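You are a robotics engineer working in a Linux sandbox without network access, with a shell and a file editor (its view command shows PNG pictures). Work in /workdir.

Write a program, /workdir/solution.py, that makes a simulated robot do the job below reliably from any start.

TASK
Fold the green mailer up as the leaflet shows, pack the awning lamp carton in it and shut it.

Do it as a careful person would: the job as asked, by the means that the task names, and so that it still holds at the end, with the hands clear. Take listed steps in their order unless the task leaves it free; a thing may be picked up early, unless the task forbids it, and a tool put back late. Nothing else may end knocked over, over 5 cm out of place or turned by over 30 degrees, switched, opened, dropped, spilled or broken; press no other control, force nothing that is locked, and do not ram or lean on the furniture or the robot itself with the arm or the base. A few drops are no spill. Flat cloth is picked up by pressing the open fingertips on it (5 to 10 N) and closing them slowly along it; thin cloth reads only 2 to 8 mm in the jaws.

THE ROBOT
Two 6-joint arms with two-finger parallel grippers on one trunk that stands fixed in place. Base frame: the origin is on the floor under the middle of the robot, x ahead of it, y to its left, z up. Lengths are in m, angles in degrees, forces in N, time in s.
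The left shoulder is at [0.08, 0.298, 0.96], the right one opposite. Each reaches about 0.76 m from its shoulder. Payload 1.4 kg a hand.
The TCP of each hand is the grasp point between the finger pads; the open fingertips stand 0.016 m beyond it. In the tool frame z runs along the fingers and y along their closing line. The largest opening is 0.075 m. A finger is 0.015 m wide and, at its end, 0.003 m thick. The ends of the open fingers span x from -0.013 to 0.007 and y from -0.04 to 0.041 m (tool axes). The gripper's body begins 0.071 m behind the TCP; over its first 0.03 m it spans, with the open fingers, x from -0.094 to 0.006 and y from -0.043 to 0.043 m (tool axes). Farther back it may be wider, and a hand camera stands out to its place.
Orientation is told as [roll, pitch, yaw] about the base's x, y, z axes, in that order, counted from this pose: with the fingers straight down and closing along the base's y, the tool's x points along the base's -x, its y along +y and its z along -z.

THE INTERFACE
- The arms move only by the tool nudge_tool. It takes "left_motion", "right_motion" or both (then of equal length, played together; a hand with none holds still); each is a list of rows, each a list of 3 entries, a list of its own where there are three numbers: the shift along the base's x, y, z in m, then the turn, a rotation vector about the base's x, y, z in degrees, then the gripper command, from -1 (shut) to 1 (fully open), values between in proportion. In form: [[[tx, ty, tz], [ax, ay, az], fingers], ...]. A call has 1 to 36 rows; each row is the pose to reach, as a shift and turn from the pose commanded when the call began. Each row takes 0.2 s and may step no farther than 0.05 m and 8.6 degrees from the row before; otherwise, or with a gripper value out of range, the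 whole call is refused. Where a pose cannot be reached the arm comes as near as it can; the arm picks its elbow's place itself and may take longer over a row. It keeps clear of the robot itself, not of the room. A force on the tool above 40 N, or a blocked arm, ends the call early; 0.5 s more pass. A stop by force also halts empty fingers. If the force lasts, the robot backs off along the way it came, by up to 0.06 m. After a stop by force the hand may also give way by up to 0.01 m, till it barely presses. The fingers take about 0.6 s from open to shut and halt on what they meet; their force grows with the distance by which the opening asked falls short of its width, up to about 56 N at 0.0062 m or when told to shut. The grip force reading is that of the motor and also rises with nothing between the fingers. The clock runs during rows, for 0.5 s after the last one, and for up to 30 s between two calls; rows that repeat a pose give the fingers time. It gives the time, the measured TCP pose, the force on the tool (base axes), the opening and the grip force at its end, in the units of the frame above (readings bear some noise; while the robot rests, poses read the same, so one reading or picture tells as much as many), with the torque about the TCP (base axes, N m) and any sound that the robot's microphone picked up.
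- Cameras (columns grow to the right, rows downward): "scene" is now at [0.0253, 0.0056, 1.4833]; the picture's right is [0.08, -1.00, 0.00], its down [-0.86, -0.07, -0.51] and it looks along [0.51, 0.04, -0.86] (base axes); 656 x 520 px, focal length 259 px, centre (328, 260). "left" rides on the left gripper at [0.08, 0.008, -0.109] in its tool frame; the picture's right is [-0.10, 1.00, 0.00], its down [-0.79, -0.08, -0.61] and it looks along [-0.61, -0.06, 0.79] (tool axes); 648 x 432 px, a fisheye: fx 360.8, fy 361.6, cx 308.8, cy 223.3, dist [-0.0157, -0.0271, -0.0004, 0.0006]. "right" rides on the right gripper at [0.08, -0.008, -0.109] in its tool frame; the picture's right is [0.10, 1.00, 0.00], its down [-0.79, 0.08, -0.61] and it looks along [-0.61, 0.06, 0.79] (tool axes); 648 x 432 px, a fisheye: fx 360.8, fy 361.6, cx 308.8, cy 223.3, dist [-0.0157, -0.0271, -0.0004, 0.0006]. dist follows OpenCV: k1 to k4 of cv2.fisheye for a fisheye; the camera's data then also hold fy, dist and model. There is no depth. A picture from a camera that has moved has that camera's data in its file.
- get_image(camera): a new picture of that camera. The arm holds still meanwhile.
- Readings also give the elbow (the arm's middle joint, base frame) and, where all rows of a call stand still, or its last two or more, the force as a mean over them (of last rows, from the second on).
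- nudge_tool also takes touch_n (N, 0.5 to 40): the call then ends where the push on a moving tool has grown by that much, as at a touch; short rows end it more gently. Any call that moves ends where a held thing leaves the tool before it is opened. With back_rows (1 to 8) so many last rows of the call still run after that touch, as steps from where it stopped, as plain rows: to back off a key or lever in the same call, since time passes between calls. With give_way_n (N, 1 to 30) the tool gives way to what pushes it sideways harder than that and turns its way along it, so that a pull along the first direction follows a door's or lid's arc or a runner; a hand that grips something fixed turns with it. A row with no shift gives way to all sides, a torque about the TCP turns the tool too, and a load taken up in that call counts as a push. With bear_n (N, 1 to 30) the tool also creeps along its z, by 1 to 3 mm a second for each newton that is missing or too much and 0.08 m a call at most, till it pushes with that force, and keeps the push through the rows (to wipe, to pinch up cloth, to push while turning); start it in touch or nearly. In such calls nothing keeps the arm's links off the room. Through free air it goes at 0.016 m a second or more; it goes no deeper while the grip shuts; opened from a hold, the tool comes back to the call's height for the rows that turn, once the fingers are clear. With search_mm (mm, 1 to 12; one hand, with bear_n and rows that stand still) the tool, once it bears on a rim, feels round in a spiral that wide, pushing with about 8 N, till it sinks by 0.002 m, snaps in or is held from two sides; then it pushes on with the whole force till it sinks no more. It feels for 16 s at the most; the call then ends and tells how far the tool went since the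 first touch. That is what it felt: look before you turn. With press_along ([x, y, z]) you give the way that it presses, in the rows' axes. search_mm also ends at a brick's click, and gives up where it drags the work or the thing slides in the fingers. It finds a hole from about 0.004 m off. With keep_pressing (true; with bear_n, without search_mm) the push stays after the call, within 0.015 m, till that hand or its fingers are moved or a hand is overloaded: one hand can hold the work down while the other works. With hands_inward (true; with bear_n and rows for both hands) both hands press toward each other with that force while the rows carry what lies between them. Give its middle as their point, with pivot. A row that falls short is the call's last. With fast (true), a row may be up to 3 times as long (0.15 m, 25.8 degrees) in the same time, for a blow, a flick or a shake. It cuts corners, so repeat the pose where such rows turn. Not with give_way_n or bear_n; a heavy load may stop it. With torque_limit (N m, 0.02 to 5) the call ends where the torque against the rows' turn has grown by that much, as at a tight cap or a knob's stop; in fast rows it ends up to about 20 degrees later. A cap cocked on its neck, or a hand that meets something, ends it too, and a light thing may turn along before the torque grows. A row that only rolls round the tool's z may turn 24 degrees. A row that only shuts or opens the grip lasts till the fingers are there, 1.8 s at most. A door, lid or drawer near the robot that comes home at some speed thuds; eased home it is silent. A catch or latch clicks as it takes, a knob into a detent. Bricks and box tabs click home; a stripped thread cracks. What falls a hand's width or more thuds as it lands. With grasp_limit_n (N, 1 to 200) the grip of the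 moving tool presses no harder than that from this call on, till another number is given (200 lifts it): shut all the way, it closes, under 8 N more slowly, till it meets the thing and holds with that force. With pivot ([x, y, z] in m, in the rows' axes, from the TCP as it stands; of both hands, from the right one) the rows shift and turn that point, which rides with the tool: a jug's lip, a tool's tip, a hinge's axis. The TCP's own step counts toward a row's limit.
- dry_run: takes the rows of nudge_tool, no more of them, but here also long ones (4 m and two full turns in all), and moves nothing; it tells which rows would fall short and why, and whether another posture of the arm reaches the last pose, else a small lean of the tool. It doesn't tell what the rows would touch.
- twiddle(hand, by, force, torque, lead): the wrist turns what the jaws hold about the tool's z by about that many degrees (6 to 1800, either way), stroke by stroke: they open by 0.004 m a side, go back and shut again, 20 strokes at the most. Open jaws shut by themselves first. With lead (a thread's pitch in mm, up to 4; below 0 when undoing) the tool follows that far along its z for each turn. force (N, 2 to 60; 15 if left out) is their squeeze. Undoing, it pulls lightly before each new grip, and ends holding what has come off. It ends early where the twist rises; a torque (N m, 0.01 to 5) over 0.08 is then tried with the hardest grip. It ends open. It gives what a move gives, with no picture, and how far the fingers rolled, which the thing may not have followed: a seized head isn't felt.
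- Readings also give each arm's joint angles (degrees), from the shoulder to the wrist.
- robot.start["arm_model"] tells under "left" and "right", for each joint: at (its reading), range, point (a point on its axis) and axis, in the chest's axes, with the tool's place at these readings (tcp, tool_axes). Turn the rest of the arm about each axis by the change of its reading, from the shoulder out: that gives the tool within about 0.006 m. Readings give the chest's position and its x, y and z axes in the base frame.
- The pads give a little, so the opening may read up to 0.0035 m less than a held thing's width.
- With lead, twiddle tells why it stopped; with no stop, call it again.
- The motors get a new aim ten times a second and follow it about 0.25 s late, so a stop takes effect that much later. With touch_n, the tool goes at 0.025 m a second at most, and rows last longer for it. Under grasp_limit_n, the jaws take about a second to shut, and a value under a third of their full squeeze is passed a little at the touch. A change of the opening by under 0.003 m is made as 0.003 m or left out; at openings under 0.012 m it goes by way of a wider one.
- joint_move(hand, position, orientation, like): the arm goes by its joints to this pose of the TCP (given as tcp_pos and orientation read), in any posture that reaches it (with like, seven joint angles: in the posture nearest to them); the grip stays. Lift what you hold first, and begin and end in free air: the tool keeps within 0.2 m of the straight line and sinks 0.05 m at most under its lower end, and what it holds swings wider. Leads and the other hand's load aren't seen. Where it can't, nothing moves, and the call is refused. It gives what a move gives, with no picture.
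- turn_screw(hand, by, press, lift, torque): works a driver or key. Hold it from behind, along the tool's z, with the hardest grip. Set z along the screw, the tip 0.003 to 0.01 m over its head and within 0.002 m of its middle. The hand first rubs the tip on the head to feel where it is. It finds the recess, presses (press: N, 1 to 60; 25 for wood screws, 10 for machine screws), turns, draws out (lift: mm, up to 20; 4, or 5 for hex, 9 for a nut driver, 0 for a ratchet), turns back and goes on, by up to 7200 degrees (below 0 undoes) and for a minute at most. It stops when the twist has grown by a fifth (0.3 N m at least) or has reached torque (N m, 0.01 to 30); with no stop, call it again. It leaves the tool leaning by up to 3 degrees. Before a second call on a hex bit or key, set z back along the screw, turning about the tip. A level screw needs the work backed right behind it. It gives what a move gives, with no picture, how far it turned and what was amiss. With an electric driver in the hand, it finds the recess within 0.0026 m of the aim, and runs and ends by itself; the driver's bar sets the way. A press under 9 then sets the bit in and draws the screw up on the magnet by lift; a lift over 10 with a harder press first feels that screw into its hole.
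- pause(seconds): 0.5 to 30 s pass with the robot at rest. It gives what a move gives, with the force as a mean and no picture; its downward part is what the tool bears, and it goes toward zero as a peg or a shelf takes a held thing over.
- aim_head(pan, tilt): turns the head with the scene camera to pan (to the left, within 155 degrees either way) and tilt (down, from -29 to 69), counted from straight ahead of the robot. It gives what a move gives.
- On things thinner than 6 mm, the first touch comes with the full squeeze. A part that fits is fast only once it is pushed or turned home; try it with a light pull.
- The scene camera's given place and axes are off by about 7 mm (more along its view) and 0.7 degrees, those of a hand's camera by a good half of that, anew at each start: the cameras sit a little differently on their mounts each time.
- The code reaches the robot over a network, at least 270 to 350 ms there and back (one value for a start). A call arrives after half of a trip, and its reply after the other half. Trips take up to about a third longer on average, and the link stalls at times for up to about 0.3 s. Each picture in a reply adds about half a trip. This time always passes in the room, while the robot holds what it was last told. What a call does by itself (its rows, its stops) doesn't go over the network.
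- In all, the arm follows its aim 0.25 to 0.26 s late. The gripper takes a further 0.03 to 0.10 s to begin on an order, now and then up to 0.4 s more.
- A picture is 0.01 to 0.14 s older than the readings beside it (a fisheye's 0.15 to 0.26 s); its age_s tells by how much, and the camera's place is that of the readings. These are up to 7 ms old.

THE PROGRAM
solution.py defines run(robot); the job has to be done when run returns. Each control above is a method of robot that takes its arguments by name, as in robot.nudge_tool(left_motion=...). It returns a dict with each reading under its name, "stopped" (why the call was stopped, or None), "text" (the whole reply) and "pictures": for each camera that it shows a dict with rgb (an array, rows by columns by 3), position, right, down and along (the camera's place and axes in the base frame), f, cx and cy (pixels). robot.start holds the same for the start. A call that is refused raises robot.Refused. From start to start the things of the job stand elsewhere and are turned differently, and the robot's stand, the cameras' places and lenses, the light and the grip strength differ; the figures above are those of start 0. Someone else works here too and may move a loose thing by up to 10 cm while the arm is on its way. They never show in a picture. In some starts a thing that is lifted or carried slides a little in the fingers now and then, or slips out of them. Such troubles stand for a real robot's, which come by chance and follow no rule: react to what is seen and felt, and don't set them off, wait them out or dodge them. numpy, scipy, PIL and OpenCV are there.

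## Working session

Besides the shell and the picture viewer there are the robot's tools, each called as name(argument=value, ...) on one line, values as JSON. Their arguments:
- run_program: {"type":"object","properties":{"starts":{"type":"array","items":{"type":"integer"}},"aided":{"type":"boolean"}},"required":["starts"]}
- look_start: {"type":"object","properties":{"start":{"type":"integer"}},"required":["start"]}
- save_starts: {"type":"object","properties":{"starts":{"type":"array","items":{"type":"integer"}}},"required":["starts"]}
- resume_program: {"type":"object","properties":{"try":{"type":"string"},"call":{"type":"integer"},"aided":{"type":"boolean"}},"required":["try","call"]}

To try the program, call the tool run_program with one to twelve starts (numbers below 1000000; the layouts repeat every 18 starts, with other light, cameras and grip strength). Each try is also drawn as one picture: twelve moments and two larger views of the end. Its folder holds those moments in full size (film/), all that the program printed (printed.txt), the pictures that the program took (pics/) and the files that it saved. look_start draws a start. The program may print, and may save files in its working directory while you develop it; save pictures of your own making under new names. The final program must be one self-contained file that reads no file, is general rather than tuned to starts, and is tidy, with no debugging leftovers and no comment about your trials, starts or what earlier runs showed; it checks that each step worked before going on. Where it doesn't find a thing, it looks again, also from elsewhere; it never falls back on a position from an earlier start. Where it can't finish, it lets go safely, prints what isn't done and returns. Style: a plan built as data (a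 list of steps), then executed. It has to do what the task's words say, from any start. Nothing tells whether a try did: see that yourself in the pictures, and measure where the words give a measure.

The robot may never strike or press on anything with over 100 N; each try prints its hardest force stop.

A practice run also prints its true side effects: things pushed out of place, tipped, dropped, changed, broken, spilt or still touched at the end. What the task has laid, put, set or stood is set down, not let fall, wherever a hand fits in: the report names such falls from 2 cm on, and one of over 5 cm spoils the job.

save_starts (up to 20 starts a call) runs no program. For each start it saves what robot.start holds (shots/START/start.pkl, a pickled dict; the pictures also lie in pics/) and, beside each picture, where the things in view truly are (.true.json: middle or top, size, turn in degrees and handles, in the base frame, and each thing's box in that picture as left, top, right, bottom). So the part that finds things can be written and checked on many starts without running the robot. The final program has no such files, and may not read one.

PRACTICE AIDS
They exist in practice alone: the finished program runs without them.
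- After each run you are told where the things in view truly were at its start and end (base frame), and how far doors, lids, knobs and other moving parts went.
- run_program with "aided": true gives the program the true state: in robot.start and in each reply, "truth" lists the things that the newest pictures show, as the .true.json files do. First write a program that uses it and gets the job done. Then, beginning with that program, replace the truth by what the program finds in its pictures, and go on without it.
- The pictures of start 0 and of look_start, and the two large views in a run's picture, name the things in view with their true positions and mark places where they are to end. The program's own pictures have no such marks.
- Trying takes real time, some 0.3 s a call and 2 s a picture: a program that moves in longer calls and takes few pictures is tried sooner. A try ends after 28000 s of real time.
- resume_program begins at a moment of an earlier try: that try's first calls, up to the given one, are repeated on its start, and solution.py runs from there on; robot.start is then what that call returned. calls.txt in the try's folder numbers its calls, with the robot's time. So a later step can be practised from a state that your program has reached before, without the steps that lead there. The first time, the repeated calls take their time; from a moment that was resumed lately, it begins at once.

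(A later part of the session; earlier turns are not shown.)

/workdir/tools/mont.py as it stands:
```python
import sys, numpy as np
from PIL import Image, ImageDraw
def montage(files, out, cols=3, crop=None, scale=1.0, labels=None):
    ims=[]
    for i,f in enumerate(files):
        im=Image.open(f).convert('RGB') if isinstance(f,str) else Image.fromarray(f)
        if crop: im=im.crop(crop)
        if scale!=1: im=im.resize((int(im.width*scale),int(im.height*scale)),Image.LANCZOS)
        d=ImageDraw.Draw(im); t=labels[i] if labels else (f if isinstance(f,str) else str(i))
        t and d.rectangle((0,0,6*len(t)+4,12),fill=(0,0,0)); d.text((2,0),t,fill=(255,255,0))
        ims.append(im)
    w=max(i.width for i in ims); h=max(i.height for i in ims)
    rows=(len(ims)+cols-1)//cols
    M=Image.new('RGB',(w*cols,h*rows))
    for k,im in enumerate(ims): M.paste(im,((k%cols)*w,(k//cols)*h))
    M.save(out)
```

View /workdir/out/m.png

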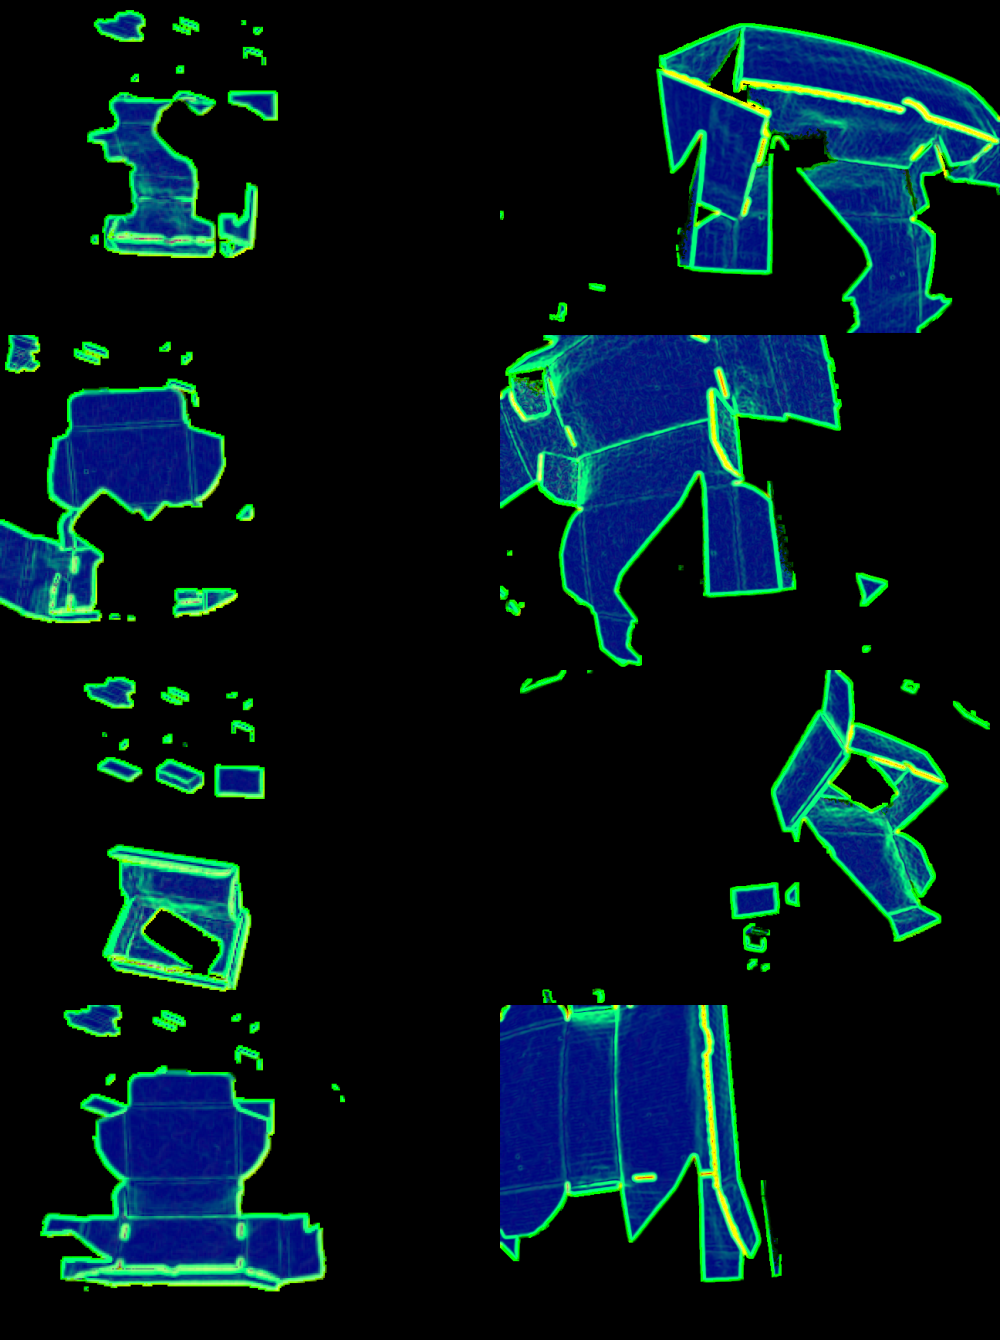

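```bash
cd /workdir; wc -l src/*.py exp/dev.py; ls tools
```

```text
   161 src/belief.py
    38 src/body.py
    36 src/cam.py
   120 src/carton.py
   362 src/folds.py
   201 src/hands.py
     1 src/head.py
    90 src/job.py
   133 src/kin.py
   137 src/lid.py
   134 src/model.py
   204 src/motion.py
    48 src/mount.py
   199 src/plan.py
   146 src/route.py
   122 src/sight.py
    36 src/table.py
   107 exp/dev.py
  2275 total
bg.sh
build.sh
bx.sh
dev.py
dry.py
ds.py
ed.py
fake.py
final.sh
frc.py
kk.py
lg.py
lg.sh
looks.py
many.sh
mm.sh
mont.py
one.py
par.sh
pr.py
rl.py
rs.sh
scan.py
st.py
sum.sh
t_clear.py
t_clear2.py
t_col.py
t_fit.py
t_force.py
t_layouts.py
t_lean.py
t_mount.py
t_outline.py
t_probe.py
tb.py
tl.sh
top.py
```

```bash
cd /workdir; cat src/model.py src/sight.py
```

```text
# The mailer's frame: origin on the table under the middle of its floor, u to the right, v toward the lid, z up.
UP, RIGHT, AWAY = vec(0, 0, 1), vec(1, 0, 0), vec(0, 1, 0)
TABLE, CARD = 0.74, 0.003
HALF_U, HALF_V, WALL = 0.1083, 0.0665, 0.063
EAR_U, WING_U, TOP_U, INNER_U, END_U = 0.105, 0.0965, 0.1713, 0.1782, 0.2392
LID_V, FLAP_V, END_V = 0.1294, 0.2591, 0.3153


def both_halves(points):
    return points + [(-u, v) for u, v in points[::-1]]


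def make_panels():
    """name: (parent, point on the crease, direction of the crease, outline in the flat blank)"""
    panels = {
        "floor": (None, (0, 0), (1, 0), both_halves([(HALF_U, -HALF_V), (HALF_U, HALF_V)])),
        "front": ("floor", (0, -HALF_V), (-1, 0), both_halves(
            [(0.003, -0.119), (0.008, -0.1225), (0.0108, -LID_V), (EAR_U, -LID_V), (EAR_U, -HALF_V)])),
        "back": ("floor", (0, HALF_V), (1, 0), both_halves([(EAR_U, HALF_V), (EAR_U, LID_V)])),
        "lid": ("back", (0, LID_V), (1, 0), both_halves([(WING_U, LID_V), (WING_U, FLAP_V)])),
        "flap": ("lid", (0, FLAP_V), (1, 0), both_halves(
            [(0.0925, FLAP_V), (0.0918, 0.299), (0.0888, 0.3065), (0.083, 0.3122), (0.075, END_V)])),
    }
    ear = [(EAR_U, 0.0695), (0.162, 0.0695), (0.1674, 0.0745), (0.1674, 0.1118), (0.145, 0.1243), (EAR_U, 0.1272)]
    wing = [(WING_U, 0.133), (0.106, 0.1343), (0.1175, 0.1408), (0.131, 0.155), (0.141, 0.170), (0.1507, 0.188),
            (0.1507, 0.233), (WING_U, 0.2527)]
    for side, s in MIRROR.items():
        def add(name, parent, crease, outline):
            panels[f"{side} {name}"] = (parent, (s * crease, 0), (0, -s), [(s * u, v) for u, v in outline])
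        add("front ear", "front", EAR_U, [(u, -v) for u, v in ear])
        add("back ear", "back", EAR_U, ear)
        add("outer", "floor", HALF_U, [(HALF_U, -HALF_V), (TOP_U, -HALF_V), (TOP_U, HALF_V), (HALF_U, HALF_V)])
        add("top", f"{side} outer", TOP_U, [(TOP_U, -0.0635), (INNER_U, -0.0635), (INNER_U, 0.0635), (TOP_U, 0.0635)])
        add("inner", f"{side} top", INNER_U, [(INNER_U, -0.0632), (END_U, -0.0602), (END_U, 0.0602), (INNER_U, 0.0632)])
        add("wing", "lid", WING_U, wing)
    return panels


PANELS = make_panels()


def fold(angles):
    """Where each panel of the flat blank gets to, for crease angles in degrees."""
    placed = {"floor": np.eye(4)}
    for name, (parent, point, axis, _) in PANELS.items():
        if parent:
            R, pivot = turn(vec(*axis, 0) * np.radians(angles.get(name, 0.0))), vec(*point, CARD / 2)
            placed[name] = placed[parent] @ pose(R, pivot - R @ pivot)
    return placed


def crease(name, angles={}):
    """A panel's crease in the mailer's frame: a point on it, and its direction."""
    parent, point, axis, _ = PANELS[name]
    M = fold(angles)[parent]
    return apply(M, vec(*point, CARD / 2)), M[:3, :3] @ vec(*axis, 0)


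def lineage(name):
    return [name, *lineage(PANELS[name][0])] if name else []


def place_at(x, y, yaw):
    """A pose on the table."""
    return pose(rz(np.radians(yaw)), (x, y, TABLE))


def close_to(A, B, distance, degrees):
    return gap(A, B)[0] < distance and gap(A, B)[1] < np.radians(degrees)


def bearing(T):
    return np.degrees(np.arctan2(T[1, 0], T[0, 0]))


class Shape:
    """Flat faces of one thickness, each given by its outline in its own frame.
    Points are strung along the outlines, each with its face, its outward direction and whether the edge is a cut one."""

    def __init__(self, outlines, thickness=0.0):
        self.names, self.thickness, self.rings, self.planes = list(outlines), thickness, {}, {}
        points, outward, face = [], [], []
        for k, (name, outline) in enumerate(outlines.items()):
            corners, ring = np.array(outline, float), []
            sense = np.sign(cv2.contourArea(np.float32(corners), True))
            for a, b in zip(corners, np.roll(corners, -1, 0)):
                n, d = max(1, round(np.linalg.norm(b - a) / 0.005)), unit(b - a)
                points += [(*(a + (b - a) * (i + 0.5) / n), thickness / 2) for i in range(n)]
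                ring += [(*(a + (b - a) * i / n), thickness / 2) for i in range(0, n, 3)]
                outward += [sense * vec(d[1], -d[0], 0)] * n
                face += [k] * n
            hull = cv2.convexHull(np.float32(corners))[:, 0].astype(float)
            normals = np.array([unit((d[1], -d[0])) for d in np.roll(hull, -1, 0) - hull])
            self.rings[name], self.planes[name] = np.array(ring), (normals, np.sum(normals * hull, 1))
        self.points, self.outward, self.face = np.array(points), np.array(outward), np.array(face)
        self.cut = np.all([self.beside(name, self.points + 0.001 * self.outward) > 0 for name in outlines], 0) & (thickness > 0)

    def beside(self, name, points):
        """How far outside a face's outline points in its own frame lie; below 0 on the face."""
        normals, offsets = self.planes[name]
        return (points[:, :2] @ normals.T - offsets).max(1)

    def clearance(self, placed, points):
        """How far points lie from the nearest face."""
        local = {name: apply(inverse(M), points) for name, M in placed.items()}
        return np.min([np.hypot(np.maximum(self.beside(name, p), 0), p[:, 2] - self.thickness / 2)
                       for name, p in local.items()], 0) - self.thickness / 2


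def rectangle(x, y):
    return [(-x / 2, -y / 2), (x / 2, -y / 2), (x / 2, y / 2), (-x / 2, y / 2)]


def box_clearance(T, size, points):
    """How far points lie from a block of that size about a pose."""
    outside = np.abs(apply(inverse(T), points)) - np.asarray(size) / 2
    return np.linalg.norm(np.maximum(outside, 0), axis=1) + np.minimum(outside.max(1), 0)


def carried(T, placed):
    return {name: T @ M for name, M in placed.items()}


CARTON_SIZE = vec(0.13, 0.052, 0.032)
CARTON_LYING = pose(p=CARTON_SIZE * UP / 2)
CARTON_POINTS = np.array([(x, y, z) for x in (-1, -0.5, 0, 0.5, 1) for y in (-1, 1) for z in (-1, 1)]) * CARTON_SIZE / 2
CARTON_FACES = {(k, s): pose(np.roll(np.eye(3), -k - 1, 1), s * np.eye(3)[k] * CARTON_SIZE / 2) for k in range(3) for s in (-1, 1)}
LEAFLET_FACES = {"board": pose(rx(np.radians(60))) @ pose(p=(0, 0.15, 0))}
MAILER = Shape({name: panel[3] for name, panel in PANELS.items()}, CARD)
CARTON = Shape({(k, s): rectangle(*np.roll(CARTON_SIZE, -k - 1)[:2]) for k, s in CARTON_FACES})
LEAFLET = Shape({"board": rectangle(0.42, 0.3)})
CREASES, FLAT = MAILER.names[1:], fold({})


class Colours:
    """What each pixel of a picture shows. For each shape: `evidence` for or against it and, where its edges are
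    measured, the pixels that are surely `inside` and `outside` and a `tint` that falls across the edge."""

    def __init__(self, rgb):
        r, g, b = cv2.split(cv2.GaussianBlur(rgb.astype(np.float32), (0, 0), 0.7))
        over_red, over_blue = (g - r) / (g + r + 12), (g - b) / (g + b + 12)
        bright = g > 0.72 * np.percentile(g, 98)
        yellow = (over_blue + 1.7 * over_red > 0.11) & (over_red < np.where(bright, 0.02, -0.04)) & (r > 70)
        olive = (over_red > -0.02) & (over_blue > 0.11) & (over_red <= 0.09) & ~bright & (g > 60)
        green = olive | (over_red > 0.09) & (over_blue > 0.05) & (over_blue > 0.3 * over_red) & (g > 22)
        yellow = ndimage.binary_opening(yellow, np.ones((2, 2)))
        wood = (over_red < -0.025) & (over_blue > 0.07) & (r > 70) & ~yellow
        label = bright & ~(wood | green | yellow) & ndimage.maximum_filter(yellow, 25)
        clear = wood | (over_red < 0.06) & (g > 100) & ~yellow & ~olive
        green, yellow, wood, label, clear = map(np.float32, (green, yellow, wood, label, clear))
        self.wood, self.light = wood, g
        self.evidence = {MAILER: green - 0.7 * wood - 0.3 * clear, CARTON: yellow + 0.45 * label - 0.5 * (wood + green)}
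        self.edges = {MAILER: (green, clear, g - r), CARTON: (yellow + label, wood + green, cv2.GaussianBlur(40 * (yellow + label), (0, 0), 1))}


def fill(size, outlines):
    mask = np.zeros(size, np.uint8)
    for outline in outlines:
        cv2.fillPoly(mask, [np.round(np.clip(outline, -3000, 3000) * 8).astype(np.int32)], 1, shift=3)
    return mask.astype(np.float32)


def silhouette(view, shape, placed):
    """Mask of a shape in a picture; its faces are placed in the base frame."""
    rings = [apply(inverse(view.T) @ M, shape.rings[name]) for name, M in placed.items()]
    return fill(view.rgb.shape[:2], [view.pixels(ring) for ring in rings if ring[:, 2].max() > 0])


CELL, MAP_CORNER, MAP_SIZE = 0.005, vec(-0.1, -1.0), (320, 400)
MAP_POINTS = np.dstack([*(np.indices(MAP_SIZE) * CELL + MAP_CORNER[:, None, None]), np.full(MAP_SIZE, TABLE)])


def cells(points):
    """Column and row of points in a map of the table."""
    return (points[..., 1::-1] - MAP_CORNER[::-1]) / CELL


def table_map(view, image):
    return sample(image, view.pixels(apply(inverse(view.T), MAP_POINTS)))


def shadow(eye, shape, placed):
    """What a shape hides of the table's map from an eye."""
    rings = [apply(M, shape.rings[name]) - eye for name, M in placed.items()]
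    return fill(MAP_SIZE, [cells(eye + ring * (TABLE - eye[2]) / ring[:, 2:]) for ring in rings])


def grown(mask, distance):
    return np.float32(cv2.distanceTransform(np.uint8(mask < 0.5), cv2.DIST_L2, 3) * CELL <= distance)


def locate(eye, evidence, shape, faces, guess, turns):
    """Where a shape fits a map of evidence best, turned from a guess by one of some angles; and the share of it that shows."""
    spectrum, best = np.fft.rfft2(evidence), (-np.inf,)
    for angle in turns:
        T = guess @ pose(rz(np.radians(angle)))
        inside = shadow(eye, shape, carried(T, faces))
        score = np.fft.irfft2(spectrum * np.fft.rfft2(1.5 * inside - 0.5 * grown(inside, 0.015)).conj(), MAP_SIZE)
        shift = np.array(np.unravel_index(score.argmax(), MAP_SIZE))
        if score.max() > best[0]:
            best = score.max(), T, shift, np.roll(inside, shift, (0, 1))
    _, T, shift, inside = best
    found = (cells(T[:3, 3])[::-1] + shift) % MAP_SIZE * CELL + MAP_CORNER
    return pose(T[:3, :3], (*found, T[2, 3])), np.sum((evidence > 0) * inside) / (inside.sum() + 1)


def search(view, evidence, shape, faces, guess, span):
    """Locates a shape coarsely, within a span of turns either way, and then finely, as it is seen from its new place."""
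    for turns in (np.arange(-span, span, 6), np.arange(-30, 31, 5), np.arange(-8, 9, 2), (-1, 0, 1)):
        guess, share = locate(view.T[:3, 3], evidence, shape, faces, guess, turns)
    return guess, share


def rim_points(view, shape, placed, cuts):
    """The points of a shape's rims that lie on its silhouette or, with `cuts`, on a cut edge in plain view.
    Gives their faces, their places, their pixels and the outward direction in the picture."""
    frames = np.array([placed[name] for name in shape.names])[shape.face]
    points = np.einsum("nij,nj->ni", frames[:, :3, :3], shape.points) + frames[:, :3, 3]
    outward, up = np.einsum("nij,nj->ni", frames[:, :3, :3], shape.outward), frames[:, :3, 2]
    sight = view.T[:3, 3] - points
    facing = np.sum(sight * outward, 1) > 0
    side = np.sign(np.sum(sight * up, 1)) * np.where(facing & ~shape.cut, -1, 1)
    points = points + side[:, None] * up * shape.thickness / 2
    at = view.project(points)
    along = view.project(points + 0.001 * np.cross(outward, up)) - at
    length = np.linalg.norm(along, axis=1)
    normal = along[:, ::-1] * (1, -1) / (length[:, None] + 1e-9)
    normal *= np.sign(np.sum(normal * (view.project(points + 0.001 * outward) - at), 1))[:, None]
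    mask = silhouette(view, shape, placed)
    seen = np.all([sample(mask, at + distance * normal) < 0.3 for distance in (2.5, 4.5, 7)], 0)
    if cuts:
        plain = shape.cut & facing & (np.sum(normal * (view.project(points - side[:, None] * up * shape.thickness) - at), 1) > 3)
        for name, M in placed.items():
            eye, local = (apply(inverse(M), p) - (0, 0, shape.thickness / 2) for p in (view.T[:3, 3], points))
            behind = local[:, 2] * np.sign(eye[2]) < -shape.thickness
            plain[behind] &= shape.beside(name, eye + (local[behind] - eye) * eye[2] / (eye[2] - local[behind, 2:])) > 0.002
        seen |= plain
    seen &= (-sight @ view.T[:3, 2] > 0.25 * np.linalg.norm(sight, axis=1)) & (length > 0.1)
    seen &= np.all((at > 3) & (at < np.array(mask.shape[::-1]) - 4), 1)
    return shape.face[seen], points[seen], at[seen], normal[seen]


def find_edges(images, at, normal, reach):
    """How far along each normal, within its reach, a shape really ends against its background; NaN where that is not seen."""
    steps = np.arange(-np.ceil(reach.max()) - 4, np.ceil(reach.max()) + 4.5)
    inside, outside, tint = (sample(image, at[:, None] + steps[:, None] * normal[:, None]) for image in images)
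    fall, share = tint[:, 3:-5] - tint[:, 5:-3], np.abs(steps[4:-4]) / reach[:, None]
    padded = np.pad(fall, ((0, 0), (1, 1)), mode="edge")
    valid = (inside[:, 1:-7] > 0.5) & (outside[:, 6:-2] + outside[:, 7:-1] + outside[:, 8:] > 1.5)
    valid &= (fall >= padded[:, :-2]) & (fall >= padded[:, 2:]) & (fall > 6) & (share <= 1)
    k = np.where(valid, np.minimum(fall, 25) - 12 * share, -1e3).argmax(1)
    a, b, c = (padded[np.arange(len(at)), k + i] for i in range(3))
    offset = steps[4:-4][k] + np.clip(0.5 * (a - c) / np.minimum(a - 2 * b + c, -1e-3), -0.5, 0.5)
    return np.where(valid.any(1), offset, np.nan)
```

```bash
cd /workdir; cat src/belief.py src/job.py
```

```text
# The places of the unknowns: the mailer's and the carton's poses, the error of the head's camera, each arm's steady
# joint errors and those that pass with its posture, and the crease angles.
MAILER_AT, CARTON_AT, HEAD_AT = np.arange(3), np.arange(3, 6), np.arange(6, 12)
JOINTS_AT = {side: 12 + 12 * k + np.arange(12).reshape(2, 6) for k, side in enumerate(SIDES)}
CREASE_AT = {name: 36 + k for k, name in enumerate(CREASES)}
STEADY_ERROR, PASSING_ERROR = np.radians([1.5, 1.5, 1.5, 3, 3, 3.5]), np.radians([0.3, 0.4, 0.4, 0.7, 0.7, 0.7])
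MOVED_BY = np.array([[name in lineage(face) for name in CREASES] for face in MAILER.names])


def spins(points, axes):
    """Turns about axes through points, as twists."""
    return np.hstack([axes, np.cross(points, axes)])


def slides(directions):
    return np.hstack([0 * directions, directions])


class Belief:
    """What is believed about the things and the robot's errors. A Kalman filter fits it to the edges in the pictures."""

    def __init__(self):
        self.x = np.zeros(36 + len(CREASES))
        self.P = np.diag(np.r_[[1e-3] * 6, 0.007, 0.007, 0.012, [0.014] * 3, np.tile(np.r_[STEADY_ERROR, PASSING_ERROR], 2), [0.01] * len(CREASES)] ** 2)
        self.carton_on_table, self.postures, self.ranges, self.unbent, self.fixed = False, {}, {}, {}, set()

    def mailer(self):
        return place_at(*self.x[:2], np.degrees(self.x[2]))

    def carton(self):
        return place_at(*self.x[3:5], np.degrees(self.x[5])) @ CARTON_LYING

    def angles(self):
        return {name: np.degrees(self.x[k]) for name, k in CREASE_AT.items()}

    def offset(self, side):
        return self.x[JOINTS_AT[side]].sum(0)

    def doubt(self, at, spread):
        self.P[at, at] += np.square(spread)

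    def put(self, at, T, spread=0.01):
        """The mailer or the carton is expected at a pose."""
        self.x[at] = *T[:2, 3], np.radians(bearing(T))
        self.doubt(at, spread * vec(1, 1, 7))
        self.carton_on_table |= at is CARTON_AT

    def bend(self, name, angle, spread=10):
        """A crease is expected at an angle, but may have stayed anywhere on its way there."""
        before = self.ranges.get(name, [self.angles()[name]])
        self.unbent.setdefault(name, self.x[CREASE_AT[name]])
        self.ranges[name] = min(*before, angle - 2 * spread), max(*before, angle + 2 * spread)
        self.x[CREASE_AT[name]] = np.radians(angle)
        self.doubt(CREASE_AT[name], np.radians(spread))

    def take_back(self):
        """The creases that were to be bent since the last look are more likely to have stayed."""
        for name in self.ranges.keys() & self.unbent.keys():
            self.x[CREASE_AT[name]] = self.unbent[name]

    def question(self, names, spread=48):
        """Some creases may stand quite otherwise than believed."""
        for name in set(names) - self.fixed:
            angle = self.angles()[name]
            self.ranges[name] = angle - spread, angle + spread

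    def fix(self, name, angle):
        """A crease is held at an angle by the other panels."""
        k = CREASE_AT[name]
        self.x[k], self.P[k], self.P[:, k], self.P[k, k] = np.radians(angle), 0, 0, 1e-5
        self.fixed.add(name)
        self.ranges.pop(name, None)

    def loosen(self):
        """Allows for what a touch may have done since the last look."""
        self.doubt(MAILER_AT, (0.005, 0.005, 0.025))
        self.doubt(CARTON_AT, (0.003, 0.003, 0.03))
        angles = self.angles()
        for name, k in CREASE_AT.items():
            raised = max(abs(angles[name]), abs(angles.get(PANELS[name][0], 0))) > 4
            self.doubt(k, np.radians(1.8 if raised and name not in self.fixed and "top" not in name else 0.2))

    def repose(self, side, joints):
        """The passing errors fade as an arm changes its posture."""
        kept, at = np.exp(-np.linalg.norm(joints - self.postures.get(side, joints)) / 0.7), JOINTS_AT[side][1]
        self.postures[side] = joints
        self.x[at] *= kept
        self.P[at] *= kept
        self.P[:, at] *= kept
        self.doubt(at, PASSING_ERROR * np.sqrt(1.05 - kept ** 2))

    def set_camera(self, view):
        """Puts a view's camera where it is believed to be; gives the unknowns that move it, and their twists."""
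        if view.side is None:
            view.T = view.read @ nudged(self.x[HEAD_AT])
            return HEAD_AT, np.vstack([slides(view.T[:3, :3].T), spins(view.T[:3, 3], view.T[:3, :3].T)])
        tool, points, axes = chain(view.side, view.joints + self.offset(view.side))
        view.T = tool @ view.mount
        return JOINTS_AT[view.side].ravel(), np.tile(spins(points, axes), (2, 1))

    def things(self):
        """Each shape with its placed faces, the unknowns that move it, their twists, and which of them move each face."""
        def on_table(T):
            return np.vstack([slides(np.eye(3)[:2]), spins(T[:3, 3], UP)])

        placed = carried(self.mailer(), fold(self.angles()))
        hinges = [spins(apply(placed[name], (*PANELS[name][1], CARD / 2)), placed[name][:3, :2] @ PANELS[name][2]) for name in CREASES]
        yield (MAILER, placed, [*MAILER_AT, *CREASE_AT.values()], np.vstack([on_table(self.mailer()), hinges]),
               np.hstack([np.ones((len(placed), 3)), MOVED_BY]))
        if self.carton_on_table:
            yield CARTON, carried(self.carton(), CARTON_FACES), CARTON_AT, on_table(self.carton()), np.ones((6, 3))

    def edges(self, view, shrink, cuts):
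        """The edges found in a picture: how the unknowns move them, how far off they lie, their noise and their reach."""
        camera_at, camera_twists = self.set_camera(view)
        found = []
        for shape, placed, at, twists, moved in self.things():
            faces, points, pixels, normal = rim_points(view, shape, placed, cuts)
            slope = np.column_stack([np.sum((view.project(points + 1e-4 * d) - pixels) * normal, 1) / 1e-4 for d in np.eye(3)])
            wrench, J = np.hstack([np.cross(points, slope), slope]), np.zeros((len(points), len(self.x)))
            J[:, at], J[:, camera_at] = wrench @ twists.T * moved[faces], -wrench @ camera_twists.T
            noise = np.hypot(0.5, 0.0007 * np.linalg.norm(slope, axis=1))
            reach = np.maximum(2 * noise + 1.5, shrink * np.minimum(2.5 * np.sqrt(np.sum(J @ self.P * J, 1)), 60))
            offset = find_edges(view.colours.edges[shape], pixels, normal, reach) if len(points) else noise
            found.append([column[~np.isnan(offset)] for column in (J, offset, noise, reach)])
        return map(np.concatenate, zip(*found))

    def absorb(self, view):
        """Fits the unknowns to a picture, looking for the edges ever nearer; gives the number of edge points that agree."""
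        prior, weighing = self.x, np.linalg.inv(self.P)
        for shrink in (1, 0.7, 0.4, 0.2, 0.1, 0):
            J, offset, noise, reach = self.edges(view, shrink, view.side is not None and shrink < 0.5)
            step = np.zeros(len(prior))
            for width in (1, 0.6, 0.4):
                width = np.maximum(width * reach, 2 * noise)
                weight = 0.15 / np.hypot(noise, 0.15 * width) ** 2 / (1 + ((offset - J @ step) / width) ** 2) ** 2
                known = weighing + J.T @ (J * weight[:, None])
                step = np.linalg.solve(known, J.T @ (weight * offset) + weighing @ (prior - self.x))
            self.x = self.x + step
        self.P = np.linalg.inv(known)
        self.set_camera(view)
        return int(np.sum(np.abs(offset - J @ step) < 2 * noise))

    def scan(self, views):
        """Tries the creases that were bent over their ranges, for the angles at which the mailer best covers the green."""
        self.unbent = {}
        for view in views:
            self.set_camera(view)
        for name in [name for name in CREASES if name in self.ranges]:
            angles, (low, high) = self.angles(), self.ranges.pop(name)
            trials = np.r_[angles[name], np.arange(max(low, -30), high + 3, 6)]
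            spot = apply(self.mailer() @ fold(angles)[name], MAILER.rings[name].mean(0))
            scores = -min(cv2.contourArea(np.float32(PANELS[name][3])), 0.008) * np.minimum(np.abs(trials - angles[name]) / 60, 0.25)
            for view in views:
                pixel_area = np.sum((spot - view.T[:3, 3]) ** 2) / view.focal.prod()
                scores += [pixel_area * np.vdot(view.colours.evidence[MAILER], silhouette(
                    view, MAILER, carried(self.mailer(), fold({**angles, name: a})))) for a in trials]
            self.x[CREASE_AT[name]] = np.radians(trials[scores.argmax()])
            self.doubt(CREASE_AT[name], np.radians(5) * (scores.argmax() > 0))


class Failed(Exception):
    """A step has not done what it should."""


def expect(holds, otherwise):
    if not holds:
        raise Failed(otherwise)


class Job(Rig):
    """The robot with what it believes: the poses of the mailer (`box`) and the carton, and the creases' angles.
    Ways are given in the mailer's frame."""

    def __init__(self, robot):
        super().__init__(robot)
        self.mounts = {side: fit_mount(View(robot.start["pictures"][side]), side, arm.opening) for side, arm in self.arms.items()}
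        self.belief, self.angle, self.table, self.places, self.attempt = Belief(), {}, None, [], 0
        self.put(MAILER_AT, place_at(0.35, 0, -90))

    def recall(self):
        self.box, self.carton = self.belief.mailer(), self.belief.carton()
        self.angle.update(self.belief.angles())
        for arm in self.arms.values():
            arm.offset = self.belief.offset(arm.side)

    def put(self, at, T, spread=0.01):
        self.belief.put(at, T, spread)
        self.recall()

    def bend(self, angles, spread=10):
        for name, angle in angles.items():
            self.belief.bend(name, angle, spread)
        self.recall()

    def fix(self, angles):
        for name, angle in angles.items():
            self.belief.fix(name, angle)
        self.recall()

    def view(self, side=None):
        """A new picture from a hand, or from the head."""
        picture = self.note(self.robot.get_image(camera=side or "scene"))["pictures"][side or "scene"]
        if side:
            self.belief.repose(side, self.arms[side].joints)
        view = View(picture, side, self.arms[side].joints, self.mounts[side]) if side else View(picture)
        self.belief.set_camera(view)
        return view

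    def look(self, *arms):
        """Brings the belief up to date with the head's camera and some hands'; tells whether the things are where they were."""
        views = [self.view(), *(self.view(arm.side) for arm in arms)]
        held = any(arm.holding for arm in self.arms.values())
        moved = not held and self.find_again(views[0], MAILER_AT, MAILER, fold(self.angle), self.box, 30e-4)
        if self.belief.carton_on_table:
            moved |= self.find_again(views[0], CARTON_AT, CARTON, CARTON_FACES, self.carton, 6e-4)
        self.belief.loosen()
        self.belief.scan(views)
        for view in views:
            self.belief.absorb(view)
        self.recall()
        return not moved

    def find_again(self, view, at, shape, faces, T, least):
        """Searches for a thing if more than some area of its colour shows where it is not believed to be."""
        evidence = self.table.evidence(view, shape)
        showing = ndimage.binary_opening(evidence > 0.7, np.ones((2, 2)))

        def stray(T):
            return np.sum(showing * (1 - grown(shadow(view.T[:3, 3], shape, carried(T, faces)), 0.012))) * CELL ** 2

        found = search(view, evidence, shape, faces, T, 90)[0] if stray(T) > least else T
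        moved = stray(found) < stray(T) - 0.7 * least and not close_to(found, T, 0.018, 8)
        if moved:
            self.put(at, found)
        return moved

    def now(self, arm):
        return arm.wanted().carried(inverse(self.box))

    def measured(self, arm):
        return inverse(self.box) @ arm.measured()

    def tries(self, arm, *ways, step=FAST, grip=None):
        """Takes a hand through some ways; tells whether it got through."""
        return self.move({arm: [w.but(pace=min(w.pace, step)).carried(self.box) for w in ways]}, grip)

    def go(self, arm, *ways, **how):
        expect(self.tries(arm, *ways, **how), f"the {arm.side} hand was stopped")
```

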